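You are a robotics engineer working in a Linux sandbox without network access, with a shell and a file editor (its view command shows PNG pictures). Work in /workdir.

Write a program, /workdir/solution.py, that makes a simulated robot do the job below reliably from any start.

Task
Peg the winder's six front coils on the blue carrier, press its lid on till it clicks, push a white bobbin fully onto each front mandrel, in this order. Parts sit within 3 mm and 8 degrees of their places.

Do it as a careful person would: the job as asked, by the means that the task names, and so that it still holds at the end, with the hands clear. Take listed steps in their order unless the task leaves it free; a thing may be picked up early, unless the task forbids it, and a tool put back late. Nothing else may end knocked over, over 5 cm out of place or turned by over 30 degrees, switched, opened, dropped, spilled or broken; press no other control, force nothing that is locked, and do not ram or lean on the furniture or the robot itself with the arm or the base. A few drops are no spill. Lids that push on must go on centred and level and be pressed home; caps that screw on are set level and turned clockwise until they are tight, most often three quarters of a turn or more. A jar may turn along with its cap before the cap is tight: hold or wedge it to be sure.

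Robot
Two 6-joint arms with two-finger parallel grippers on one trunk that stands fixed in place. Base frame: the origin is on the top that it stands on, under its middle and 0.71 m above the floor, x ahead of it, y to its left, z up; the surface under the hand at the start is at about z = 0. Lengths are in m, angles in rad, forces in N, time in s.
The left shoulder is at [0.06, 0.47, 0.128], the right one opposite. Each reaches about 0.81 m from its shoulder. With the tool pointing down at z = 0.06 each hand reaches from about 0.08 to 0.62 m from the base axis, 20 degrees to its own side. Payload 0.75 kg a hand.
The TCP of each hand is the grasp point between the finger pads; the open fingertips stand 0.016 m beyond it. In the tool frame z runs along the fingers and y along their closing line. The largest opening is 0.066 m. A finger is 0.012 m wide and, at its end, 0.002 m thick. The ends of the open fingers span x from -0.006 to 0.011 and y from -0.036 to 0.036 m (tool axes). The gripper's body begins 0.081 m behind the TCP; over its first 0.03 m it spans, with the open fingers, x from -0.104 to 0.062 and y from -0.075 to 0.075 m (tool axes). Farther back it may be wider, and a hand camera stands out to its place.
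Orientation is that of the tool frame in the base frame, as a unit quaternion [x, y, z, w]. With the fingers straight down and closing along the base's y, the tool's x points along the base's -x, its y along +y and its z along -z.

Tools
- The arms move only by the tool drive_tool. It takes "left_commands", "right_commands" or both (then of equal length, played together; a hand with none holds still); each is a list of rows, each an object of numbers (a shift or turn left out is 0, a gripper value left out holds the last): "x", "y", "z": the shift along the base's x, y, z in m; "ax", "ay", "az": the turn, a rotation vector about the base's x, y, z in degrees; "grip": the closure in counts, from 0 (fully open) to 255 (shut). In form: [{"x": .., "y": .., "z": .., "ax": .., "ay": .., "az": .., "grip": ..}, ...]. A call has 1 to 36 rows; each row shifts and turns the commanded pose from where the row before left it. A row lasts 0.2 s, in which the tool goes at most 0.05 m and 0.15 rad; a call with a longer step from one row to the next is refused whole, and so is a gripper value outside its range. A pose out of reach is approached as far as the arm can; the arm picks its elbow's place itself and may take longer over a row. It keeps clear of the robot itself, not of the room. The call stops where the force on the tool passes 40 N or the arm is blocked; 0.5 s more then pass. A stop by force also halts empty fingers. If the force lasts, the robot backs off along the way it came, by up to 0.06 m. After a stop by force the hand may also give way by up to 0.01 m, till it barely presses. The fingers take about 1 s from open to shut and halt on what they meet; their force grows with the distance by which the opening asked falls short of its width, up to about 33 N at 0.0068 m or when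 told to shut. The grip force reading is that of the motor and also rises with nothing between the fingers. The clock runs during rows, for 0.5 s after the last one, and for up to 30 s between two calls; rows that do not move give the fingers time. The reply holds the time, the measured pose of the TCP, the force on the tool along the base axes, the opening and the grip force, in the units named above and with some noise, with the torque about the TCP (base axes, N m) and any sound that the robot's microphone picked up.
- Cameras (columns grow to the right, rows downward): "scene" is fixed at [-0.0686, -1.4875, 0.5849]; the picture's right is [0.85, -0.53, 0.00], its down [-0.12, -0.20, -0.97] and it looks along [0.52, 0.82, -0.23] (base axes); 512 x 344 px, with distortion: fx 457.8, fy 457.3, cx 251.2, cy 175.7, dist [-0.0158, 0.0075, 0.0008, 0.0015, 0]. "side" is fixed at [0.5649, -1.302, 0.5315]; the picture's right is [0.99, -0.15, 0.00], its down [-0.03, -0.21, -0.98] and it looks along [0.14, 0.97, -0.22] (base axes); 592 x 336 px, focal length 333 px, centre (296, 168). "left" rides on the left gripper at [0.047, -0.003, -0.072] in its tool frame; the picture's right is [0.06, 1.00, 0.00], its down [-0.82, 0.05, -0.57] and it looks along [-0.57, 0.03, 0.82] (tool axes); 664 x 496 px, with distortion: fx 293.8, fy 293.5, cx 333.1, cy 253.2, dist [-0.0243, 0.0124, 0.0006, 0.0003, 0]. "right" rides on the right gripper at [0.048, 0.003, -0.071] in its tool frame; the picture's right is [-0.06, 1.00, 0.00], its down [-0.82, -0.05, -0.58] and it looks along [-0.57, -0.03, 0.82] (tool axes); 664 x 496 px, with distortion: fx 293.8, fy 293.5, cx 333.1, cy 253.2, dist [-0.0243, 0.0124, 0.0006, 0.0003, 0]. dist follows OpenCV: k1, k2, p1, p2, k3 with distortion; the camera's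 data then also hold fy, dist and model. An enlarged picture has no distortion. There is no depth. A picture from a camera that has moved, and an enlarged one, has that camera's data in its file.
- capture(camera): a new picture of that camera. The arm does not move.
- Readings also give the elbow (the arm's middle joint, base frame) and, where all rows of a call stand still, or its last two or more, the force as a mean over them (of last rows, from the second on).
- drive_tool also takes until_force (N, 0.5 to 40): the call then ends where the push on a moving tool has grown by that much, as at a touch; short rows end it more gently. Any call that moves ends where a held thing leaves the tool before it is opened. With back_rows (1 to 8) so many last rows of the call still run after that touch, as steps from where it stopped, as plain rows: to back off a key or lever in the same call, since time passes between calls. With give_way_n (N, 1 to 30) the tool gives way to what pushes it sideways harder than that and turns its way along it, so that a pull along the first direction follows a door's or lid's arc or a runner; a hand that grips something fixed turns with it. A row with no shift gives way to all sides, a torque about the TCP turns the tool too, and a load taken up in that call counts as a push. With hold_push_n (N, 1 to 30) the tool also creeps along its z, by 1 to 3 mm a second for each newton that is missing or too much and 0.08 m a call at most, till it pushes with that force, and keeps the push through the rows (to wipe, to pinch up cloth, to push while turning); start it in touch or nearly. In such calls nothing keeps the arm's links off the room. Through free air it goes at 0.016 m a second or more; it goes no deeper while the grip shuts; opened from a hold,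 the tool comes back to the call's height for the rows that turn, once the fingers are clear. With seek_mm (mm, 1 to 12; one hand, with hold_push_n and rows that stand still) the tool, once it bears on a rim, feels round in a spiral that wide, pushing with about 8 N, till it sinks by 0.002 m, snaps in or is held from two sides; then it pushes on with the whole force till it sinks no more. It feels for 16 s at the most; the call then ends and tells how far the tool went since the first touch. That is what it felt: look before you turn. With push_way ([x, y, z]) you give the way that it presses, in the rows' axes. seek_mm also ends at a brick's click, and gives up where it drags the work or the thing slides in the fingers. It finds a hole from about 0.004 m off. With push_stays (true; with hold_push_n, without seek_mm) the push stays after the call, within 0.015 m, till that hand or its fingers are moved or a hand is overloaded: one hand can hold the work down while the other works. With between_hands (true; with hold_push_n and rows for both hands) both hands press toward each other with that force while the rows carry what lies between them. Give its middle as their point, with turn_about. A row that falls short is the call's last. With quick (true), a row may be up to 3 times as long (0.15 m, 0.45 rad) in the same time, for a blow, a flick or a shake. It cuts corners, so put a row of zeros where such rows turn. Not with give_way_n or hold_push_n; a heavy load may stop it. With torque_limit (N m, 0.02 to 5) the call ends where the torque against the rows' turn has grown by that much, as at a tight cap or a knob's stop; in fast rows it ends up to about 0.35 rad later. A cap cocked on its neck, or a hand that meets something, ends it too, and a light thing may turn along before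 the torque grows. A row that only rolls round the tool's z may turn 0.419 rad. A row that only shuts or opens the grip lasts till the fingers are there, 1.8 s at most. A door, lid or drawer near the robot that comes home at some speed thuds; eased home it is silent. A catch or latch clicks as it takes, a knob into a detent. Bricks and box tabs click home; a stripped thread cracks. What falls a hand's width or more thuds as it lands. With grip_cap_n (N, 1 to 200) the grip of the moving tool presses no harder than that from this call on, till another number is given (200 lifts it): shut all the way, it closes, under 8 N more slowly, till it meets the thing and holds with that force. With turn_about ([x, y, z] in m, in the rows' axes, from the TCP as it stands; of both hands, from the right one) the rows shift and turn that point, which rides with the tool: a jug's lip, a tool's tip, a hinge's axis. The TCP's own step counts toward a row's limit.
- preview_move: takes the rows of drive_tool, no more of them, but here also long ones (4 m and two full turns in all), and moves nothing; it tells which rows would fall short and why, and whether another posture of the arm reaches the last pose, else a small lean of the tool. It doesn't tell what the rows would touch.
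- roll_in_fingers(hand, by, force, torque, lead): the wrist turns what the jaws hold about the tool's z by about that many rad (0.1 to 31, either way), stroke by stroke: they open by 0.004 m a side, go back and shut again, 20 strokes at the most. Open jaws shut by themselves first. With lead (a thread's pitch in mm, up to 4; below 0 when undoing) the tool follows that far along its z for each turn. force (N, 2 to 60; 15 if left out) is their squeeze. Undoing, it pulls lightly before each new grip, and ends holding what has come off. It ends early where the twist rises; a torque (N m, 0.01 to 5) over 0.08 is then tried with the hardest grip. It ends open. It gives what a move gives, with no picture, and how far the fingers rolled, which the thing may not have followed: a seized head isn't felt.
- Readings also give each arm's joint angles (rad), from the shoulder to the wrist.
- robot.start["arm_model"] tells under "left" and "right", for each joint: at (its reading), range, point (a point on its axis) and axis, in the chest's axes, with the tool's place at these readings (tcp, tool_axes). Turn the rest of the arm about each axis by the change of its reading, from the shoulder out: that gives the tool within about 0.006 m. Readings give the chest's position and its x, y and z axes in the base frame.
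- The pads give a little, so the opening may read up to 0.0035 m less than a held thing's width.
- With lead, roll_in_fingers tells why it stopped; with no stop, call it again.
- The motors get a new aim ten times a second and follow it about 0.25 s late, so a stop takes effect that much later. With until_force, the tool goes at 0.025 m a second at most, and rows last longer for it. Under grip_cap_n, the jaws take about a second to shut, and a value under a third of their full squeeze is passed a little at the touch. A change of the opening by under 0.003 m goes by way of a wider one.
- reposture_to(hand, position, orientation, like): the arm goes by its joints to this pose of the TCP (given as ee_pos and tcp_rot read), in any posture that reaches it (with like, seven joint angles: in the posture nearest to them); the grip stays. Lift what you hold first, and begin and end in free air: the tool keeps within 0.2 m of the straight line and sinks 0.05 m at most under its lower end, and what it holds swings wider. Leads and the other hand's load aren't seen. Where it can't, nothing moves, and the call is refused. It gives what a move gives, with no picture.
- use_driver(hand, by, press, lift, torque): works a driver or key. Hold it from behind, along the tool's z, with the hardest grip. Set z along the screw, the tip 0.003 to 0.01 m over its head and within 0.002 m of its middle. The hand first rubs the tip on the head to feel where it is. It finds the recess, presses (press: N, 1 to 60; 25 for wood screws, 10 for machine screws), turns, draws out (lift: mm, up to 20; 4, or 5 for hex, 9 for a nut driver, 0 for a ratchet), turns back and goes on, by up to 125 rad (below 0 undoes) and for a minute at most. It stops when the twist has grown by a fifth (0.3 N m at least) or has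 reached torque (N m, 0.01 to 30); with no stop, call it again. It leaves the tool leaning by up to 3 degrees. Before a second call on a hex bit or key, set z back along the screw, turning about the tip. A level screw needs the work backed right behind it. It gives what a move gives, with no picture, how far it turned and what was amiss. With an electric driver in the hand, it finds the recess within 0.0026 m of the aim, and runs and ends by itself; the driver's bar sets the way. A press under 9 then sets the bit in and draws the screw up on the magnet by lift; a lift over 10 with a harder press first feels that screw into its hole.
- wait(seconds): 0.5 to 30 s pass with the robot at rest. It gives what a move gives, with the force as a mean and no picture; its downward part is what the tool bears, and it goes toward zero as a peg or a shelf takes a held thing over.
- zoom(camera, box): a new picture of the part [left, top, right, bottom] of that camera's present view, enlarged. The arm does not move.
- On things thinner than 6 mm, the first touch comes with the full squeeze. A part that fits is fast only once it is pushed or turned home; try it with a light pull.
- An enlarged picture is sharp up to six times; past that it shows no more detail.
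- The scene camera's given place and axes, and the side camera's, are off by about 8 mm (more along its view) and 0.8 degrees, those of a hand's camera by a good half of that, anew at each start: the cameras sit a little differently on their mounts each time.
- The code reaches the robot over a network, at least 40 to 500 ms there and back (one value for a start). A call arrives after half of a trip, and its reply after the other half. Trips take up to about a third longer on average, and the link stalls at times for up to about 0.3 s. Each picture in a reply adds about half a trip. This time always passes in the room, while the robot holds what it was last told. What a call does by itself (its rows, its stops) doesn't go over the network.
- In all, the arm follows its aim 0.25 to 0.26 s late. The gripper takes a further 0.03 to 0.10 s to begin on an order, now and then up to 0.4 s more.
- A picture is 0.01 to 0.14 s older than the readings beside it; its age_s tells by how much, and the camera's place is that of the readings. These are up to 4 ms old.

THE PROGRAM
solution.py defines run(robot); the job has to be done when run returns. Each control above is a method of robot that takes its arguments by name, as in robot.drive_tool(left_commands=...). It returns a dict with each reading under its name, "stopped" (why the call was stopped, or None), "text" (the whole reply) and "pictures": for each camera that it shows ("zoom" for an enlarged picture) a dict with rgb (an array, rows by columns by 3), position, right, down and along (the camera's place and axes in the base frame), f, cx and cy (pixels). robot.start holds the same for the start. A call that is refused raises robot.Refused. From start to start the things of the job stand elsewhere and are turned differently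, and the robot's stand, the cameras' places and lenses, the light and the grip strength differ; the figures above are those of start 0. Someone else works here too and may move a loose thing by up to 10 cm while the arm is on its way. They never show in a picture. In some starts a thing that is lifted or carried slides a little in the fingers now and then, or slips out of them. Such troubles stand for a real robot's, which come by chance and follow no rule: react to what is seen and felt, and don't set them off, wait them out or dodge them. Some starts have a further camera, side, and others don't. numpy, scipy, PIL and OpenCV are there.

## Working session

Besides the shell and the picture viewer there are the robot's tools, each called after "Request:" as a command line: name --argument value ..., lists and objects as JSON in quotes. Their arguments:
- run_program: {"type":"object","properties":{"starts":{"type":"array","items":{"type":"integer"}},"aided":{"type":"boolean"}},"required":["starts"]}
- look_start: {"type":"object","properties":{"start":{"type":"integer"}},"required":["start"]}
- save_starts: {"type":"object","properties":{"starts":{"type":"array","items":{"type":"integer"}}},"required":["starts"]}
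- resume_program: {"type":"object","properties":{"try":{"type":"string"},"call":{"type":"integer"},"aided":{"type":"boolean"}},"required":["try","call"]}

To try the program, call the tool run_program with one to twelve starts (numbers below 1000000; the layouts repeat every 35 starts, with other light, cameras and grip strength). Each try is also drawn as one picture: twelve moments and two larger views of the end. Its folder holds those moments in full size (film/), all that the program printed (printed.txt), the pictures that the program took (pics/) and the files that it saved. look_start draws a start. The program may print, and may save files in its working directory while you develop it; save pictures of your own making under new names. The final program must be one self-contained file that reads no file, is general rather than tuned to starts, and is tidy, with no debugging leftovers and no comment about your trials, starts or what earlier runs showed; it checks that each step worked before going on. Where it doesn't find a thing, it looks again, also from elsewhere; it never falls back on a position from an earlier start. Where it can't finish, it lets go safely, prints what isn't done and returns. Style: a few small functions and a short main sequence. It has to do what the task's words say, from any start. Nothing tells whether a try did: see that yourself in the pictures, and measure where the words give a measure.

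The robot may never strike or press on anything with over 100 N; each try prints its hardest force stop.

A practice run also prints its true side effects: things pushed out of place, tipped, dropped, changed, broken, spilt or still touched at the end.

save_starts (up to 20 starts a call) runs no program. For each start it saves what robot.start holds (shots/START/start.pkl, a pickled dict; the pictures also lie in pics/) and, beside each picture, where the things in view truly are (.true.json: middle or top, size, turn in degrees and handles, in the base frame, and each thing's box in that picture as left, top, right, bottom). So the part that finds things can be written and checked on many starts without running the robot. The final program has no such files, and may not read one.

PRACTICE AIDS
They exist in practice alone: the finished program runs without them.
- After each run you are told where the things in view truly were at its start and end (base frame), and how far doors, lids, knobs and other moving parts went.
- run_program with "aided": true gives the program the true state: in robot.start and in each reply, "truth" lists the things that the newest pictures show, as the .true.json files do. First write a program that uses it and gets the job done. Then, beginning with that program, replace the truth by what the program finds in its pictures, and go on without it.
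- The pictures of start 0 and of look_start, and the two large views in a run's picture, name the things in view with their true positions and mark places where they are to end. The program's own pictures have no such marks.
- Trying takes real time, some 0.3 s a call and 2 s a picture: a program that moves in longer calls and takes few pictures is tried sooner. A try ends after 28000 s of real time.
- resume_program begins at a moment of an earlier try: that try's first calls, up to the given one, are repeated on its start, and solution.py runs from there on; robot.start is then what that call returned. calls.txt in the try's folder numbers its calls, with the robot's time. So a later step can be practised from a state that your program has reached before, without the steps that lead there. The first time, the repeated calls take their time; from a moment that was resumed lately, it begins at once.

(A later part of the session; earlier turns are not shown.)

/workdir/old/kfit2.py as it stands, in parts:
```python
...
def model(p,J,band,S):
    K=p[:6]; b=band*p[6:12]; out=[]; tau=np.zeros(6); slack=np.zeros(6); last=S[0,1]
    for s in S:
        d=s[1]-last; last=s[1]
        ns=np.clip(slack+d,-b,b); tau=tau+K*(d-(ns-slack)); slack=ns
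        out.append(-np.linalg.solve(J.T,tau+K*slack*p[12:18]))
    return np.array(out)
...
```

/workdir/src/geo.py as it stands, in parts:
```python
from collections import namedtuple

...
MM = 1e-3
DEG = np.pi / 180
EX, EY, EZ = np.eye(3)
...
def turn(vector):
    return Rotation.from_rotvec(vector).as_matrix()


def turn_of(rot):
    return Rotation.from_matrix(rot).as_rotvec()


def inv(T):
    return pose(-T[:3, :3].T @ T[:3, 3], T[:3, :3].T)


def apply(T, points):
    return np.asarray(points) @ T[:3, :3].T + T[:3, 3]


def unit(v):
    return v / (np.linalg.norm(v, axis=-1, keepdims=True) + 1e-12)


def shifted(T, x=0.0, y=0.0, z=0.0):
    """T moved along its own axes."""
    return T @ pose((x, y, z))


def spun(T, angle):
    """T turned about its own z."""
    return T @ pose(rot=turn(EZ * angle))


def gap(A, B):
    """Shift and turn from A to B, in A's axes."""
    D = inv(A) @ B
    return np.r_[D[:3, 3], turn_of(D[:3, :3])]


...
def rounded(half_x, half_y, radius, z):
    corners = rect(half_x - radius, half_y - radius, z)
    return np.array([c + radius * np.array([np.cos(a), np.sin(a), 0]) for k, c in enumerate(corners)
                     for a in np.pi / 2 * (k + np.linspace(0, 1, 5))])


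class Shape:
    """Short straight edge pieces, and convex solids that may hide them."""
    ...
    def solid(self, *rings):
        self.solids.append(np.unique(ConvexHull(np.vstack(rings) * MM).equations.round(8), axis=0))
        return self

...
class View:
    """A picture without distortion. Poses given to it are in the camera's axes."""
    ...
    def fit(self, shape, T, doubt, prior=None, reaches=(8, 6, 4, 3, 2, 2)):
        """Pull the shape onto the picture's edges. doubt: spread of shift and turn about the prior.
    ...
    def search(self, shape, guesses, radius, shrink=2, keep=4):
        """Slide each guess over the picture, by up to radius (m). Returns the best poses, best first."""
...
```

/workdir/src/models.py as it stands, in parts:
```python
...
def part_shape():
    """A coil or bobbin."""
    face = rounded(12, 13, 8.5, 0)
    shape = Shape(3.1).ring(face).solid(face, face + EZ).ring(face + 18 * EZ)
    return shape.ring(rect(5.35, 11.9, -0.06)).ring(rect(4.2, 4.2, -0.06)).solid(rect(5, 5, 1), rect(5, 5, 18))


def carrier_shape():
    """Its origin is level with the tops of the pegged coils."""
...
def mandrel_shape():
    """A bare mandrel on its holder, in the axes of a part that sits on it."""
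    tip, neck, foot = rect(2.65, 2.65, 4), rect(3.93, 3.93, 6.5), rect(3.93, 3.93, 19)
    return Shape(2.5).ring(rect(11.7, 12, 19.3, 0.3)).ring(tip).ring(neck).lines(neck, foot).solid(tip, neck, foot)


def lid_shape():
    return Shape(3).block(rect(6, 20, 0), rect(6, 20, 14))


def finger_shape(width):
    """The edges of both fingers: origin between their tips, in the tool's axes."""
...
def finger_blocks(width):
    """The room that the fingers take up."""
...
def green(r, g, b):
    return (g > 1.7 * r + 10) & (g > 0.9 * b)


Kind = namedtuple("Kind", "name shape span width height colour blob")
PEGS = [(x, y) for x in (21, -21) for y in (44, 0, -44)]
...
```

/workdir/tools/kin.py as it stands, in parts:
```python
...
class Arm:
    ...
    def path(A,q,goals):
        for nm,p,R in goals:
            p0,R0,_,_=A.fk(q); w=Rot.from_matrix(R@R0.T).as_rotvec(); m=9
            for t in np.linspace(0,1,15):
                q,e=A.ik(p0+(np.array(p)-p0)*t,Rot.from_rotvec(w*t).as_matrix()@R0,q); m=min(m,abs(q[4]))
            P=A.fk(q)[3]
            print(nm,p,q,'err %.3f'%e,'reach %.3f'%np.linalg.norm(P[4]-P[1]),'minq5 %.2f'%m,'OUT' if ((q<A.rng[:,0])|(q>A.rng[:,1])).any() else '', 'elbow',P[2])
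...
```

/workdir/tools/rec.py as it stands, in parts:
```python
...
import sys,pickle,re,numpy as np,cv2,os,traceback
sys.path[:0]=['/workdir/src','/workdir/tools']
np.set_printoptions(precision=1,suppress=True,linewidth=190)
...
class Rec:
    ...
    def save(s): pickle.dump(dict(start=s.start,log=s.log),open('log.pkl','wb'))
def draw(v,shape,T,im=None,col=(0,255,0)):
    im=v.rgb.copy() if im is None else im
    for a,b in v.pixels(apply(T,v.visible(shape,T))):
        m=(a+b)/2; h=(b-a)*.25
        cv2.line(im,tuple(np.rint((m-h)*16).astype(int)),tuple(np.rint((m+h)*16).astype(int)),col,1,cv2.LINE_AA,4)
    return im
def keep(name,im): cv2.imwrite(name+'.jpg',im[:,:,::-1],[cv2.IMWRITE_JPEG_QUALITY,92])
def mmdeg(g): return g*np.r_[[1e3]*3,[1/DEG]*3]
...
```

View /tmp/m.png

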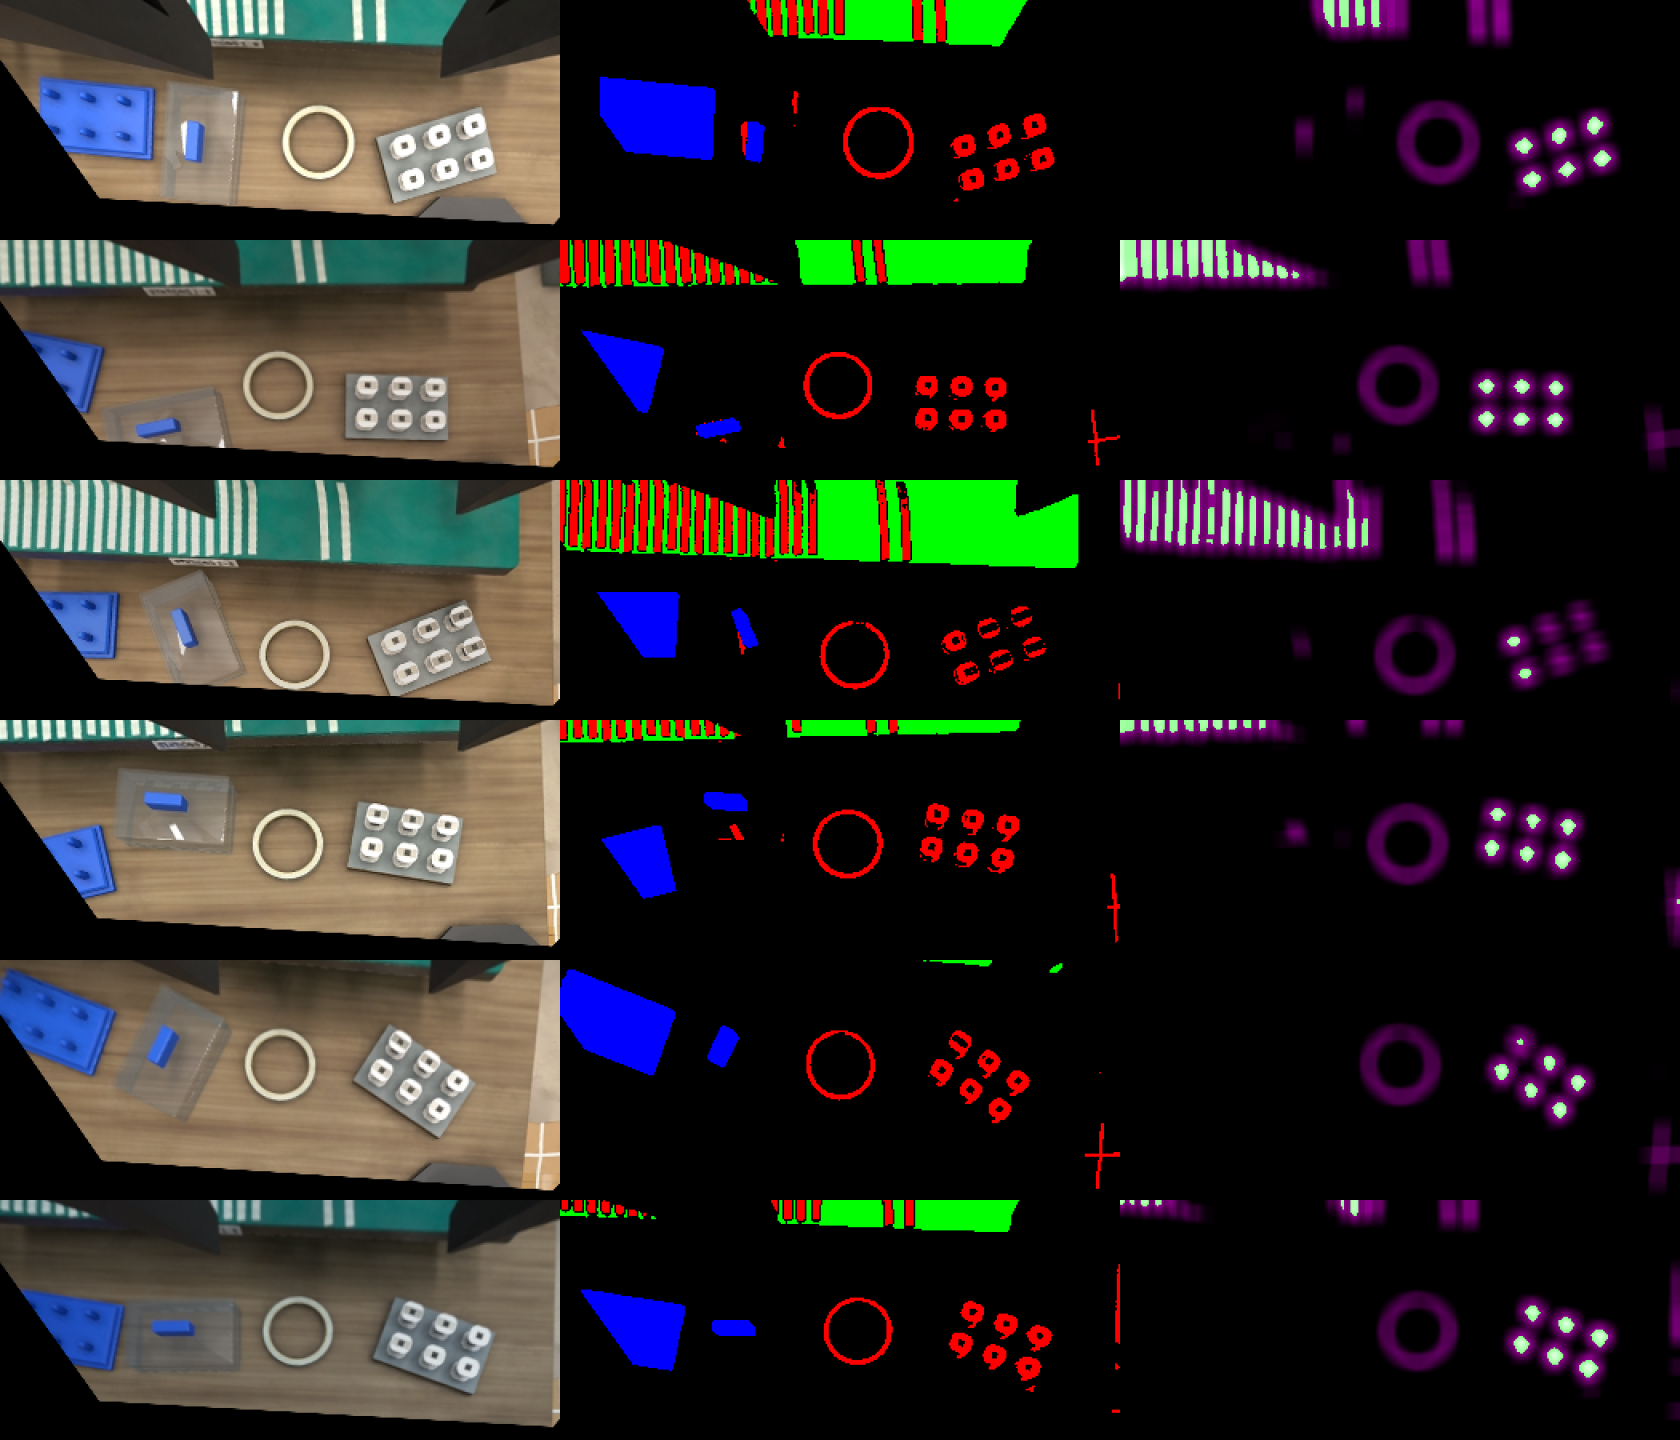

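```bash
cd /workdir; python3 - <<'EOF'
s=open('src/models.py').read()
i=s.index('Kind = namedtuple')
s=s[:i]+'''Kind = namedtuple("Kind", "name shape span width height colour outline")
PEGS = [(x, y) for y in (44, 0, -44) for x in (-21, 21)]
PART, PART_ROOM = part_shape(), Shape(3).solid(rounded(12, 13, 8.5, 0), rounded(12, 13, 8.5, 19))
COIL = Kind("coil", PART, span=0.035, width=0.026, height=0.019, colour=None, outline=(0.026, 0.028))
BOBBIN = Kind("bobbin", PART, span=0.035, width=0.026, height=0.025, colour=white, outline=(0.026, 0.028))
CARRIER = Kind("carrier", carrier_shape(), span=0.11, width=0.0074, height=0.03, colour=blue, outline=(0.08, 0.125))
LID = Kind("lid", lid_shape(), span=0.1, width=0.04, height=0.047, colour=blue, outline=(0.016, 0.042))
MANDREL = Kind("mandrel", mandrel_shape(), span=0.04, width=None, height=None, colour=None, outline=None)
'''
open('src/models.py','w').write(s)
EOF
cat > src/hand.py <<'EOF'
from models import *


# ---------------------------------------------------------------- an arm with its gripper and camera

JOINTS = [0, 1, 3, 4, 5, 6]
STIFFNESS = np.array([72, 150, 170, 60, 110, 10])
WAIST_TORQUE = 4.3
TIPS = pose((0.0025, 0, 0.016))
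STILL = np.zeros(6)


class Trouble(Exception):
    """A step did not work out."""


def twist(A, B):
    """Shift and turn from A to B, in the base's axes."""
    return np.r_[B[:3, 3] - A[:3, 3], turn_of(B[:3, :3] @ A[:3, :3].T)]


def camera_pose(picture):
    u, _, v = np.linalg.svd(np.c_[picture["right"], picture["down"], picture["along"]])
    return pose(picture["position"], u @ v)


class Hand:
    """Its pose is that of the point between the fingertips; its load is the pose of the held thing from there."""

    def __init__(self, robot, name):
        self.robot, self.name, self.side = robot, name, 1 if name == "left" else -1
        self.model = robot.start["arm_model"][name]
        self.lean, self.slack, self.heard, self.load = np.eye(3), STILL, "", None
        self.note(robot.start)
        self.mount = inv(self.tcp) @ camera_pose(robot.start["pictures"][name])
        self.eye = inv(TIPS) @ self.mount

    def note(self, reply):
        value = lambda key: np.array(reply[f"{self.name}_{key}"], float)
        self.tcp = pose(value("ee_pos"), Rotation.from_quat(value("tcp_rot")).as_matrix())
        self.angles, self.force = value("joint angles")[JOINTS], value("wrist_force")
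        self.width, self.stopped = float(value("width")), reply["stopped"]
        self.heard += reply["text"]

    @property
    def pose(self):
        read = self.tcp @ TIPS
        return pose(read[:3, 3], self.lean @ read[:3, :3])

    @property
    def camera(self):
        return self.pose @ self.eye

    @property
    def held(self):
        return self.pose @ self.load

    def tcp_for(self, target):
        return pose(target[:3, 3], self.lean.T @ target[:3, :3]) @ inv(TIPS)

    def kinematics(self, angles):
        """The TCP's pose at these joint angles, and the Jacobian."""
        T, axes = np.eye(4), []
        for k, angle in zip(JOINTS, angles):
            point, axis = apply(T, self.model["point"][k]), T[:3, :3] @ unit(np.array(self.model["axis"][k]))
            rot = turn(axis * (angle - self.model["at"][k]))
            T = pose(point - rot @ point, rot) @ T
            axes.append((point, axis))
        T = T @ pose(self.model["tcp"])
        return T, np.array([np.r_[np.cross(axis, T[:3, 3] - point), axis] for point, axis in axes]).T

    def drive(self, steps, grip=None, **options):
        rows = [dict(zip(("x", "y", "z", "ax", "ay", "az"), map(float, np.r_[s[:3], s[3:] / DEG]))) for s in steps]
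        if grip is not None:
            rows[0]["grip"] = float(np.clip(255 * (1 - grip / 0.066), 0, 255))
        self.note(self.robot.drive_tool(**{f"{self.name}_commands": rows}, **options))
        if self.stopped:
            self.slack = STILL

    def grip(self, width):
        self.drive([STILL], grip=width)

    def move(self, ways, stride, **options):
        """Straight moves, one after the other. Joints that turn back are led through their friction's dead band."""
        steps, angles = [], self.angles
        for way in ways:
            count = int(max(np.linalg.norm(way[:3]) / stride, np.linalg.norm(way[3:]) / 0.11)) + 1
            for _ in range(count):
                J = self.kinematics(angles)[1]
                change, band = in_joints(J, way / count), dead_band(J)
                lead = J @ (band * (np.clip(self.slack + change * count / 3e-3, -1, 1) - self.slack))
                lead /= max(1, np.linalg.norm(lead[:3]) / 0.018, np.linalg.norm(lead[3:]) / 0.038)
                self.slack = self.slack + in_joints(J, lead) / band
                steps.append(way / count + lead)
                angles = angles + change
        for first in range(0, len(steps), 36):
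            self.drive(steps[first:first + 36], **options)
            if self.stopped:
                break

    def travel(self, *targets, stride=0.03, **options):
        stops = [self.tcp] + [self.tcp_for(target) for target in targets]
        self.move([twist(a, b) for a, b in zip(stops, stops[1:])], stride, **options)
        if self.stopped:
            raise Trouble(f"the {self.name} hand was stopped on its way")

    def push(self, way, stride=0.003, **options):
        """Shift the command. Returns how far the hand followed."""
        start = self.tcp[:3, 3]
        self.move([np.r_[way, 0, 0, 0]], stride, **options)
        return (self.tcp[:3, 3] - start) @ unit(way)

    def approach(self, target, axis, within=0.7 * MM, tries=6):
        """Run up to the target along the axis till the reading is on it, so that no joint has to turn back later."""
        J = self.kinematics(self.angles)[1]
        joints = in_joints(J, np.r_[axis * 0.008, 0, 0, 0])
        run = J @ (np.sign(joints) * np.maximum(np.abs(joints), 0.008))
        run[:3] += axis * max(0.008 - run[:3] @ axis, 0)
        for k in range(tries):
            self.move([twist(self.tcp, self.tcp_for(target)) * (1 if k < 2 else 0.7) - run, STILL, run], 0.02)
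            miss = twist(self.pose, target)
            beside = np.linalg.norm(np.cross(miss[:3], axis))
            if beside < within and abs(miss[:3] @ axis) < 1.5 * MM and np.linalg.norm(miss[3:]) < 1.2 * DEG:
                break

    def spring(self, force):
        """How far the command must lead the soft arm to press with that force. The weak waist is spared."""
        here, J = self.kinematics(self.angles)
        waist = J[:3, 0] @ force
        force = force + EY * (np.clip(waist, -WAIST_TORQUE, WAIST_TORQUE) - waist) / J[1, 0]
        return twist(here, self.kinematics(self.angles + J[:3].T @ force / STIFFNESS)[0])

    def slide(self, axis, length, force, most):
        """Force a tight thing along the axis, by that length or till the most force fails. Returns how far it went."""
        start, lead, sent = self.tcp[:3, 3], self.spring(force), 0.002
        done = lambda: (self.tcp[:3, 3] - start) @ axis
        self.push(axis * sent)
        self.drive([lead / 4] * 4 + [STILL])
        while done() < length and -self.force @ axis < most and sent < length + 0.03 and not self.stopped:
            self.push(axis * 0.002)
            sent += 0.002
        went = done()
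        if went < length and not self.stopped:
            self.drive([(np.r_[axis * (went - sent), 0, 0, 0] - lead) / 4] * 4 + [STILL])
        return went

    def view(self, middle=None, span=0.0):
        """A picture of the hand's camera; with a middle, enlarged to about that span (m) around it."""
        if middle is None:
            picture = self.robot.capture(camera=self.name)["pictures"][self.name]
        else:
            lens, seen = self.robot.start["pictures"][self.name], apply(inv(self.camera), middle)
            size = np.array(lens["rgb"].shape[1::-1])
            half = size / 2 * np.clip(span * lens["f"] / seen[2] / size[1], 0.17, 0.95)
            spot = np.clip(seen[:2] / seen[2] * lens["f"] + (lens["cx"], lens["cy"]), half, size - half)
            box = [int(v) for v in np.r_[spot - half, spot + half]]
            picture = self.robot.zoom(camera=self.name, box=box)["pictures"]["zoom"]
        self.tcp = camera_pose(picture) @ inv(self.mount)
        view = View(picture)
        view.blockers = [(finger_blocks(self.width), inv(self.eye))]
        return view

    def find_fingers(self):
        """Learn where the camera sits, as seen from the fingertips. Returns the share of their edges that showed."""
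        view, shape, guess = self.view(self.pose[:3, 3], 0.065), finger_shape(self.width), inv(self.eye)
        view.blockers = []
        guesses = [pose(guess[:3, 3] * k, guess[:3, :3]) for k in np.arange(0.86, 1.15, 0.015)]
        fits = [view.fit(shape, T, np.r_[[0.01] * 3, [0.004] * 3]) for T in view.search(shape, guesses, 0.015)]
        T, share = max(fits, key=lambda fit: fit[1])
        self.eye = inv(T)
        return share

    def locate(self, view, shape, guess, radius, spins):
        """The pose of a shape near its guessed pose, and the share of its edges that showed."""
        T = inv(self.camera) @ guess
        steps = int(min(radius / T[2, 3], 0.3) / 0.04)
        guesses = [spun(pose(T[:3, 3] * (1 + 0.04 * k), T[:3, :3]), a * DEG)
                   for k in range(-steps, steps + 1) for a in spins]
        doubt = np.r_[[0.01] * 3, [3 * DEG] * 2, 5 * DEG]
        fits = [view.fit(shape, T, doubt) for T in view.search(shape, guesses, radius, shrink=3)]
        T, share = max(fits, key=lambda fit: fit[1], default=(T, 0))
        return self.camera @ T, share

    def look(self, kind, guess, radius, spins=(0,), parts=(), middle=None, least=0.55):
        """The pose of a thing within the radius of its guessed pose; the parts may hide some of it."""
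        view = self.view(guess[:3, 3] if middle is None else middle, kind.span + 2 * radius)
        view.blockers += [(PART_ROOM, inv(self.camera) @ T) for T in parts]
        found, share = self.locate(view, kind.shape, guess, radius, spins)
        if share < least:
            raise Trouble(f"the {kind.name} was not seen where it was expected")
        return found

    def level(self, seen, axes=None):
        """Correct the hand's lean so that the seen thing stands upright, or gets these axes. Returns its pose."""
        fix = turn(np.cross(seen[:3, 2], -EZ)) if axes is None else axes @ seen[:3, :3].T
        self.lean, tips = fix @ self.lean, self.pose[:3, 3]
        return pose(tips - fix @ tips, fix) @ seen


def in_joints(J, step):
    return np.linalg.solve(J.T @ J + 1e-5 * np.eye(6), J.T @ step)


def dead_band(J):
    """How far each joint trails its command. The shoulder's friction grows with the arm's reach."""
    lever = abs(J[2, 1] - 0.12 * np.cross(J[3:, 1], J[3:, 5])[2])
    return np.array([4.7, 28 * lever + 0.1, 8.5, 3, 2.7, 5.5]) * 1e-3
EOF
cat > src/job.py <<'EOF'
from hand import *


# ---------------------------------------------------------------- the bench

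def tool(tilt, yaw=0.0):
    """The axes of a tool that is tilted forward from straight down, and then turned about the vertical (degrees)."""
    return turn(EZ * yaw * DEG) @ turn(EY * (180 - tilt) * DEG)


DOWN, AHEAD = tool(0), tool(90)
PITCH, ROW_HEIGHT = 0.1, 0.227
TRAY_AHEAD, TRAY_LOW, TRAY_TOP = 0.0885, 0.072, 0.087
WORK_SPOT, LID_SPOT, SWAP_SPOT = np.array([0.2, 0.03]), np.array([0.1, -0.2]), np.array([0.15, -0.07])
GRIP_DEPTH = 0.011
SPINS = (-6, -3, 0, 3, 6)


def place(T):
    return T[:2, 3]


def apart(a, b):
    return np.linalg.norm(np.subtract(a, b))


def moved(T, way):
    return pose(way) @ T


def rest(hand):
    """Take the hand back to its own side, out of the other one's way."""
    hand.lean = np.eye(3)
    hand.travel(pose([0.24, hand.pose[1, 3], 0.24], tool(30)), pose([0.24, 0.37 * hand.side, 0.3], tool(30)))


def hover(hand, spot, height=0.15):
    """Point the hand at a spot on the table from above, short of the winder."""
    x = min(spot[0], hand.front - 0.16)
    y = hand.side * max(hand.side * spot[1], -0.04)
    hand.travel(pose([x, y, height], tool(np.arctan2(spot[0] - x, height) / DEG)))


def face(hand, station, back=0.06, up=0.0, grip=None):
    """Bring the hand level in front of a station."""
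    target = shifted(station, x=-up, z=-back)
    ways = [] if hand.pose[0, 2] > 0.9 else [pose([station[0, 3] - 0.13, target[1, 3], 0.22], tool(45))]
    hand.travel(*ways, target, grip=grip)


# ---------------------------------------------------------------- finding things

def find_stations(hand, count):
    """The poses of so many front coils, from the hand's own end of the row inward."""
    for y in (0.1, 0.05, 0.15) if hand.side > 0 else (-0.37, -0.32, -0.27):
        guess = pose([0.415, y, ROW_HEIGHT], AHEAD)
        face(hand, guess, back=0.105, up=0.022, grip=0.045)
        with suppress(Trouble):
            if hand.find_fingers() < 0.8:
                continue
            coil = hand.look(COIL, guess, 0.06, SPINS, least=0.7)
            break
    else:
        raise Trouble("the winder's coils were not found")
    with suppress(Trouble):
        for _ in range(6):
            coil = hand.level(coil, AHEAD)
            face(hand, coil, back=0.075, up=0.022)
            coil = hand.level(hand.look(COIL, coil, 0.01, SPINS), AHEAD)
            coil = hand.look(COIL, shifted(coil, y=hand.side * PITCH), 0.012, least=0.65)
    hand.front = coil[0, 3]
    return [shifted(coil, y=-hand.side * PITCH * k) for k in range(count)]


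def top_view(hand, view, height):
    """The picture's colours on a level grid at that height, and the grid's x and y."""
    grid = np.stack(np.meshgrid(np.arange(0.03, 0.46, 0.002), np.arange(-0.58, 0.22, 0.002), [height], indexing="ij"), -1)
    pixels = view.pixels(apply(inv(hand.camera), grid[:, :, 0])).astype(np.float32)
    return np.moveaxis(cv2.remap(view.rgb, pixels, None, cv2.INTER_LINEAR), 2, 0).astype(float), grid[:, :, 0, :2]


def sightings(hand, kind):
    """Rough poses of the patches on the table that have the kind's colour and size. Also notes the tray's edge."""
    view = hand.view()
    colours, grid = top_view(hand, view, TRAY_TOP)
    tray = grid[green(*colours), 0]
    hand.tray = np.percentile(tray, 1) if len(tray) > 100 else hand.front - TRAY_AHEAD
    colours, grid = top_view(hand, view, kind.height)
    mask = cv2.morphologyEx(kind.colour(*colours).astype(np.uint8), cv2.MORPH_CLOSE, np.ones((4, 4)))
    count, labels = cv2.connectedComponents(mask)
    found = []
    for label in range(1, count):
        middle, size, angle = cv2.minAreaRect(grid[labels == label].astype(np.float32) / MM)
        ratio = np.sort(size) * MM / kind.outline
        if ((ratio > 0.55) & (ratio < 1.5)).all():
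            found.append(pose(np.r_[np.array(middle) * MM, kind.height], tool(0, angle + 90 * (size[0] > size[1]))))
    return found


def handy(hand, thing):
    """The same thing, turned by half a turn if that suits the hand's wrist better."""
    return thing if thing[:3, 1] @ tool(0, -20 * hand.side)[:, 1] > 0 else spun(thing, np.pi)


def find(hand, kind, near, parts=()):
    """The pose of the thing of that kind that stands nearest to a spot."""
    spins = range(0, 180, 10) if kind.shape is PART else SPINS
    lookouts = [(near, 0.15)] + [((x, near[1] + y), 0.24) for y in (0, 0.12, -0.12) for x in (0.16, 0.3)]
    for spot, height in lookouts:
        hand.lean = np.eye(3)
        hover(hand, spot, height)
        seen = sorted(sightings(hand, kind), key=lambda T: apart(place(T), near))
        if seen and (height > 0.15 or apart(place(seen[0]), spot) > 0.04):
            hover(hand, place(seen[0]))
            seen = sorted(sightings(hand, kind), key=lambda T: apart(place(T), place(seen[0])))
        for guess in seen[:3]:
            with suppress(Trouble):
                return handy(hand, hand.level(hand.look(kind, guess, 0.015, spins, parts)))
    raise Trouble(f"the {kind.name} was not found")


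# ---------------------------------------------------------------- taking and leaving things

def lean_for(hand, spot, opening):
    """The least tilt about its closing line at which the hand reaches a spot without touching the tray."""
    back = np.arange(0, 0.1, 0.002)
    edges = np.vstack([np.c_[i * (0.0048 + 0.35 * back), j * (opening / 2 + 0.0028 + 0.39 * back), -back]
                       for i in (1, -1) for j in (1, -1)])
    for tilt in range(0, 61, 10):
        lean = pose(rot=turn(-EY * tilt * DEG))
        x, _, z = apply(shifted(spot, z=GRIP_DEPTH) @ lean, edges).T
        if not ((x > hand.tray - 0.008) & (z > TRAY_LOW - 0.005) & (z < TRAY_TOP + 0.005)).any():
            return lean
    raise Trouble("a thing lies too far under the tray")


def grab(hand, kind, thing, hold=np.eye(4), lean=np.eye(4), parts=()):
    """Close the fingers on a thing that has just been seen, at the given place of it. Returns the thing's pose."""
    aim = lambda back: shifted(shifted(thing @ hold, z=GRIP_DEPTH) @ lean, z=-back)
    hand.travel(aim(0.06), aim(0.04), grip=kind.width + 0.009)
    seen = hand.look(kind, thing, 0.008, (-3, 0, 3), parts)
    thing = hand.level(seen, AHEAD if thing[0, 2] > 0.9 else None)
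    axis = aim(0)[:3, 2]
    hand.approach(aim(GRIP_DEPTH + 0.005), axis, within=MM)
    hand.push(axis * ((aim(0) - hand.pose)[:3, 3] @ axis))
    if np.linalg.norm(gap(hand.pose, aim(0))[:3]) > 0.004:
        raise Trouble(f"the fingers did not get round the {kind.name}")
    hand.grip(0)
    if abs(hand.width - (kind.width - 0.002)) > 0.004:
        raise Trouble(f"the fingers missed the {kind.name}")
    hand.load = inv(hand.pose) @ thing
    return thing


def let_go(hand, kind):
    """Open the fingers and draw them back."""
    hand.grip(kind.width + 0.009)
    hand.load = None
    hand.push(-hand.pose[:3, 2] * 0.035, stride=0.007)


def lift(hand):
    """Raise the hand from the table, first drawing it out from the tray."""
    out = min(hand.tray - 0.065 - hand.pose[0, 3], 0)
    hand.travel(moved(hand.pose, EZ * 0.018), stride=0.006)
    hand.travel(moved(hand.pose, EX * out), moved(hand.pose, EX * out + EZ * 0.06))


def touch_down(hand):
    """Lower what the hand holds till it stands on the table."""
    hand.push(-EZ * 0.005)
    hand.push(-EZ * 0.045, stride=0.002, until_force=5)


def put_down(hand, kind, spot):
    """Stand the held thing on the table. Returns its pose."""
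    there = pose(np.r_[spot, kind.height + 0.02], DOWN)
    hand.travel(moved(there, EZ * 0.06) @ inv(hand.load), there @ inv(hand.load))
    touch_down(hand)
    there = hand.held
    let_go(hand, kind)
    return there


def regard_load(hand, kind):
    """See how the thing sits in the fingers."""
    hand.load = inv(hand.pose) @ hand.look(kind, hand.held, 0.005)


# ---------------------------------------------------------------- the steps of the job

def seats(carrier):
    return [shifted(carrier, x * MM, y * MM) for x, y in PEGS]


def park_lid(hand, near):
    lid = find(hand, LID, near)
    grab(hand, LID, lid, lean=lean_for(hand, lid, LID.width + 0.009))
    lift(hand)
    regard_load(hand, LID)
    return put_down(hand, LID, LID_SPOT)


def draw_carrier(hand, near):
    """Slide the carrier, by one of its pegs, to where both hands reach it."""
    carrier = find(hand, CARRIER, near)
    peg = shifted(min(seats(carrier), key=lambda T: place(T) @ (2, 1)), z=0.004)
    peg = max((spun(peg, k * np.pi / 2) for k in range(4)), key=lambda T: T[1, 1])
    carrier = grab(hand, CARRIER, carrier, inv(carrier) @ peg, lean_for(hand, peg, CARRIER.width + 0.009))
    hand.push(np.r_[WORK_SPOT - place(carrier), 0], stride=0.008)
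    touch_down(hand)
    carrier = hand.held
    let_go(hand, CARRIER)
    return carrier


def pull_coil(hand, station):
    """Draw a coil off its mandrel, bearing down so that the turret stays put. Returns the station as seen."""
    face(hand, station, grip=0.045)
    station = grab(hand, COIL, hand.level(hand.look(COIL, station, 0.025, SPINS), AHEAD))
    if hand.slide(-EX, 0.017, force=np.array([-13, 0, -4]), most=32) < 0.017:
        raise Trouble("a coil did not come off")
    face(hand, station)
    return station


def peg_coil(hand, carrier, number, filled):
    """Put the held coil on a peg. Returns the carrier's pose."""
    def view_carrier(radius, spins):
        middle = seats(carrier)[number][:3, 3] - (0.015, 0, 0.01)
        parts = [hand.held] + [seats(carrier)[k] for k in filled]
        return hand.level(hand.look(CARRIER, carrier, radius, spins, parts, middle))

    over = lambda height: shifted(handy(hand, seats(carrier)[number]), z=-height) @ inv(hand.load)
    hand.travel(over(0.06))
    carrier = view_carrier(0.02, SPINS)
    hand.travel(over(0.027))
    regard_load(hand, COIL)
    carrier = view_carrier(0.004, (0,))
    hand.approach(over(0.0185), -EZ)
    if hand.push(-EZ * 0.012) < 0.008:
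        raise Trouble("a coil did not go onto its peg")
    hand.push(-EZ * (gap(hand.pose, over(0))[2] + 0.002))
    let_go(hand, COIL)
    hand.look(COIL, seats(carrier)[number], 0.004)
    return carrier


def close_lid(hand, near, carrier):
    lid = find(hand, LID, near)
    grab(hand, LID, lid)
    lift(hand)
    over = lambda height: shifted(handy(hand, carrier), z=-0.022 - height) @ inv(hand.load)
    hand.travel(over(0.06))
    regard_load(hand, LID)
    carrier = hand.level(hand.look(CARRIER, carrier, 0.02, SPINS, seats(carrier), least=0.3))
    hand.travel(over(0.02))
    regard_load(hand, LID)
    carrier = hand.level(hand.look(CARRIER, carrier, 0.005, (0,), seats(carrier), least=0.3))
    hand.approach(over(0.01), -EZ)
    hand.push(-EZ * 0.01)
    hand.slide(-EZ, 0.02, force=-EZ * 10, most=30)
    let_go(hand, LID)


def take_bobbin(hand, near):
    bobbin = find(hand, BOBBIN, near)
    grab(hand, BOBBIN, bobbin, lean=lean_for(hand, bobbin, BOBBIN.width + 0.009))
    lift(hand)
    regard_load(hand, BOBBIN)


def mount_bobbin(hand, station, lean):
    """Push the held bobbin home on a station's mandrel."""
    before = lambda back, up: shifted(station, x=-up, z=-back) @ inv(hand.load)
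    hand.lean = lean
    face(hand, station, back=0.065, up=0.02)
    regard_load(hand, BOBBIN)
    for back, up, radius in (0.04, 0.02, 0.008), (0.02, 0.017, 0.003):
        hand.travel(before(back, up))
        seen = shifted(hand.look(MANDREL, station, radius, parts=[hand.held], least=0.45), z=0.01)[:3, 3]
        eye = hand.camera[:3, 3]
        station = pose(eye + (seen - eye) * (station[0, 3] + 0.01 - eye[0]) / (seen - eye)[0] - EX * 0.01, AHEAD)
    hand.approach(before(0.017, 0), EX)
    hand.push(EX * 0.007)
    hand.slide(EX, 0.025, force=EX * 12, most=23)
    if gap(station, hand.held)[2] < -0.006:
        raise Trouble("a bobbin did not go onto its mandrel")
    let_go(hand, BOBBIN)
    hand.look(BOBBIN, station, 0.006)
    face(hand, station)
EOF
sed -i 's/^from collections import namedtuple$/from collections import namedtuple\nfrom contextlib import suppress/' src/geo.py
cat > tools/dbg.py <<'EOF'
"""dev only: hooks that log looks and steps"""
from rec import *
import hand as H, job as J, functools
from job import *
S={'k':0,'R':None,'depth':0}
def say(*a): print('  '*S['depth']+' '.join(str(x) for x in a))
_loc=H.Hand.locate
def locate(self,view,shape,guess,radius,spins):
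    T,sh=_loc(self,view,shape,guess,radius,spins); S['k']+=1
    name=[k.name for k in (COIL,CARRIER,LID,MANDREL) if k.shape is shape]; name=name[0] if name else 'x'
    keep('v%03d'%S['k'],draw(view,shape,inv(self.camera)@T))
    S['R'].log[-1].update(view=S['k'],kind_=name,camera=self.camera,found=T,guess=guess,share=sh,eye=self.eye,width=self.width,load=self.load,hand=self.name)
    say('look v%03d'%S['k'],name,'sh %.2f'%sh,mmdeg(gap(guess,T)),'at',T[:3,3]*1e3)
    return T,sh
H.Hand.locate=locate
def wrap(mod,name):
    f=getattr(mod,name)
    @functools.wraps(f)
    def g(*a,**k):
        R=S['R']; old=R.tag; R.tag=name; n=R.n
        if name not in QUIET: say('>',name,a[0].name[0] if a and hasattr(a[0],'name') else '',*[x.name for x in a[1:] if isinstance(x,Kind)],'call',n)
        S['depth']+=1
        try:
            r=f(*a,**k)
            if name in('slide','find_fingers'): say(name,'-> %.4f'%r)
            if name=='approach': say('approach',R.n-n,'calls, miss',mmdeg(gap(a[1],a[0].pose)))
            if name=='sightings': say('sightings',[tuple(int(v*1e3) for v in T[:2,3]) for T in r],'tray %.3f'%a[0].tray)
            if name=='lean_for': say('lean',int(round(np.linalg.norm(turn_of(r[:3,:3]))/DEG)))
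            if name=='regard_load': say('load',mmdeg(gap(np.eye(4),a[0].load)))
            return r
        except Trouble as e:
            if not hasattr(e,'told'): e.told=1; say('!! TROUBLE in',name,':',e)
            raise
        finally: S['depth']-=1; R.tag=old
    setattr(mod,name,g); globals()[name]=g
QUIET={'approach','sightings','lean_for','regard_load','find_fingers','hover','face','slide','touch_down','lift','let_go','rest'}
import inspect
for n,f in list(vars(J).items()):
    if inspect.isfunction(f) and f.__module__=='job' and list(inspect.signature(f).parameters)[:1] in (['hand'],['job'],['self']) and n not in('handy','top_view'): wrap(J,n)
for n in('approach','slide','find_fingers'): wrap(H.Hand,n)
def dev(main):
    def run(robot):
        R=S['R']=Rec(robot); out=sys.stdout; sys.stdout=open('log.txt','w',buffering=1)
        try: main(R)
        except Exception: traceback.print_exc(file=sys.stdout)
        finally: sys.stdout=out
        R.save(); print(''.join([l for l in open('log.txt') if 'TROUBLE' in l or 'Error' in l or l.startswith('#')][-8:]))
    return run
EOF
cat > solution.py <<'EOF'
import sys; sys.path.insert(0,'/workdir/tools')
from dbg import *
def main(R):
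    l,r=Hand(R,'left'),Hand(R,'right')
    sl=find_stations(l,2); rest(l); sr=find_stations(r,4)
    print('#',[T[:3,3]*1e3 for T in (sl[0],sr[0])])
    lid=park_lid(r,(.25,-.09)); rest(r)
    C=draw_carrier(l,(.25,.08))
    st=pull_coil(l,sl[1]); ll=l.lean
    hover(l,WORK_SPOT); C=peg_coil(l,handy(l,C),0,[]); rest(l)
    s2=pull_coil(r,sr[0]); lr=r.lean
    C=find(r,CARRIER,WORK_SPOT,[]); C=peg_coil(r,C,2,[0])
    take_bobbin(r,(.1,-.37)); mount_bobbin(r,s2,lr)
    take_bobbin(r,(.33,-.37)); put_down(r,BOBBIN,SWAP_SPOT); rest(r)
    take_bobbin(l,SWAP_SPOT); mount_bobbin(l,st,ll); rest(l)
    close_lid(r,LID_SPOT,C); r.view(C[:3,3],.15); rest(r)
run=dev(main)
EOF
python3 -c "import solution"
```

```text
(no output)
```

Request:
run_program --starts '[0,2]' --aided true

```text
start 0: the program ran to its end; ended at 40 s after 26 calls; force stops 0; side effects: carrier lid is still touched; picture: runs/018_start0/film.png
truly, at the start (base frame, m): blue coil carrier middle [0.235, 0.048, 0.013], turned -88.0 degrees; wound coil middle [0.398, 0.074, 0.227], turned -90.0 degrees; wound coil middle [0.398, -0.026, 0.227], turned -90.0 degrees; wound coil middle [0.398, -0.126, 0.227], turned -90.0 degrees; wound coil middle [0.398, -0.226, 0.227], turned -90.0 degrees; wound coil middle [0.398, -0.326, 0.227], turned -90.0 degrees; wound coil middle [0.398, -0.426, 0.227], turned -90.0 degrees; clear carrier lid middle [0.233, -0.118, 0.024], turned -101.0 degrees; wound coil middle [0.635, 0.074, 0.297], turned -90.0 degrees; wound coil middle [0.635, -0.026, 0.297], turned -90.0 degrees; wound coil middle [0.635, -0.126, 0.297], turned -90.0 degrees; wound coil middle [0.635, -0.226, 0.297], turned -90.0 degrees; wound coil middle [0.635, -0.326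, 0.297], turned -90.0 degrees; wound coil middle [0.635, -0.426, 0.297], turned -90.0 degrees; white bobbin middle [0.26, -0.381, 0.019], turned -91.0 degrees; white bobbin middle [0.259, -0.425, 0.019], turned -91.0 degrees
truly, at the end (base frame, m): blue coil carrier middle [0.235, 0.048, 0.013], turned -88.0 degrees; wound coil middle [0.398, 0.074, 0.227], turned -90.0 degrees; wound coil middle [0.398, -0.026, 0.227], turned -90.0 degrees; wound coil middle [0.398, -0.126, 0.227], turned -90.0 degrees; wound coil middle [0.398, -0.226, 0.227], turned -90.0 degrees; wound coil middle [0.398, -0.326, 0.227], turned -90.0 degrees; wound coil middle [0.398, -0.426, 0.227], turned -90.0 degrees; clear carrier lid middle [0.234, -0.117, 0.024], turned -101.0 degrees; wound coil middle [0.635, 0.074, 0.297], turned -90.0 degrees; wound coil middle [0.635, -0.026, 0.297], turned -90.0 degrees; wound coil middle [0.635, -0.126, 0.297], turned -90.0 degrees; wound coil middle [0.635, -0.226, 0.297], turned -90.0 degrees; wound coil middle [0.635, -0.326, 0.297], turned -90.0 degrees; wound coil middle [0.635, -0.426, 0.297], turned -90.0 degrees; white bobbin middle [0.26, -0.381, 0.019], turned -91.0 degrees; white bobbin middle [0.259, -0.425, 0.019], turned -91.0 degrees
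# [array([379. ,  54.8, 234.6]), array([ 393.2, -429.4,  231.5])]
    !! TROUBLE in grab : the fingers missed the lid

start 2: the program ran to its end; ended at 38 s after 23 calls; force stops 0; side effects: carrier lid is still touched; picture: runs/018_start2/film.png
truly, at the start (base frame, m): blue coil carrier middle [0.241, 0.098, 0.013], turned -96.0 degrees; wound coil middle [0.448, 0.124, 0.227], turned -90.0 degrees; wound coil middle [0.448, 0.024, 0.227], turned -90.0 degrees; wound coil middle [0.448, -0.076, 0.227], turned -90.0 degrees; wound coil middle [0.448, -0.176, 0.227], turned -90.0 degrees; wound coil middle [0.448, -0.276, 0.227], turned -90.0 degrees; wound coil middle [0.448, -0.376, 0.227], turned -90.0 degrees; clear carrier lid middle [0.296, -0.074, 0.024], turned -115.0 degrees; wound coil middle [0.685, 0.124, 0.297], turned -90.0 degrees; wound coil middle [0.685, 0.024, 0.297], turned -90.0 degrees; wound coil middle [0.685, -0.076, 0.297], turned -90.0 degrees; wound coil middle [0.685, -0.176, 0.297], turned -90.0 degrees; wound coil middle [0.685, -0.276, 0.297], turned -90.0 degrees; wound coil middle [0.685, -0.376, 0.297], turned -90.0 degrees; white bobbin middle [0.295, -0.351, 0.019], turned -105.0 degrees; white bobbin middle [0.284, -0.393, 0.019], turned -105.0 degrees
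truly, at the end (base frame, m): blue coil carrier middle [0.241, 0.098, 0.013], turned -96.0 degrees; wound coil middle [0.448, 0.124, 0.227], turned -90.0 degrees; wound coil middle [0.448, 0.024, 0.227], turned -90.0 degrees; wound coil middle [0.448, -0.076, 0.227], turned -90.0 degrees; wound coil middle [0.448, -0.176, 0.227], turned -90.0 degrees; wound coil middle [0.448, -0.276, 0.227], turned -90.0 degrees; wound coil middle [0.448, -0.376, 0.227], turned -90.0 degrees; clear carrier lid middle [0.296, -0.074, 0.024], turned -115.0 degrees; wound coil middle [0.685, 0.124, 0.297], turned -90.0 degrees; wound coil middle [0.685, 0.024, 0.297], turned -90.0 degrees; wound coil middle [0.685, -0.076, 0.297], turned -90.0 degrees; wound coil middle [0.685, -0.176, 0.297], turned -90.0 degrees; wound coil middle [0.685, -0.276, 0.297], turned -90.0 degrees; wound coil middle [0.685, -0.376, 0.297], turned -90.0 degrees; white bobbin middle [0.295, -0.351, 0.019], turned -105.0 degrees; white bobbin middle [0.284, -0.393, 0.019], turned -105.0 degrees
# [array([448.8, 138.4, 227.6]), array([ 436.3, -368.4,  225.1])]
    !! TROUBLE in grab : the fingers missed the lid
```

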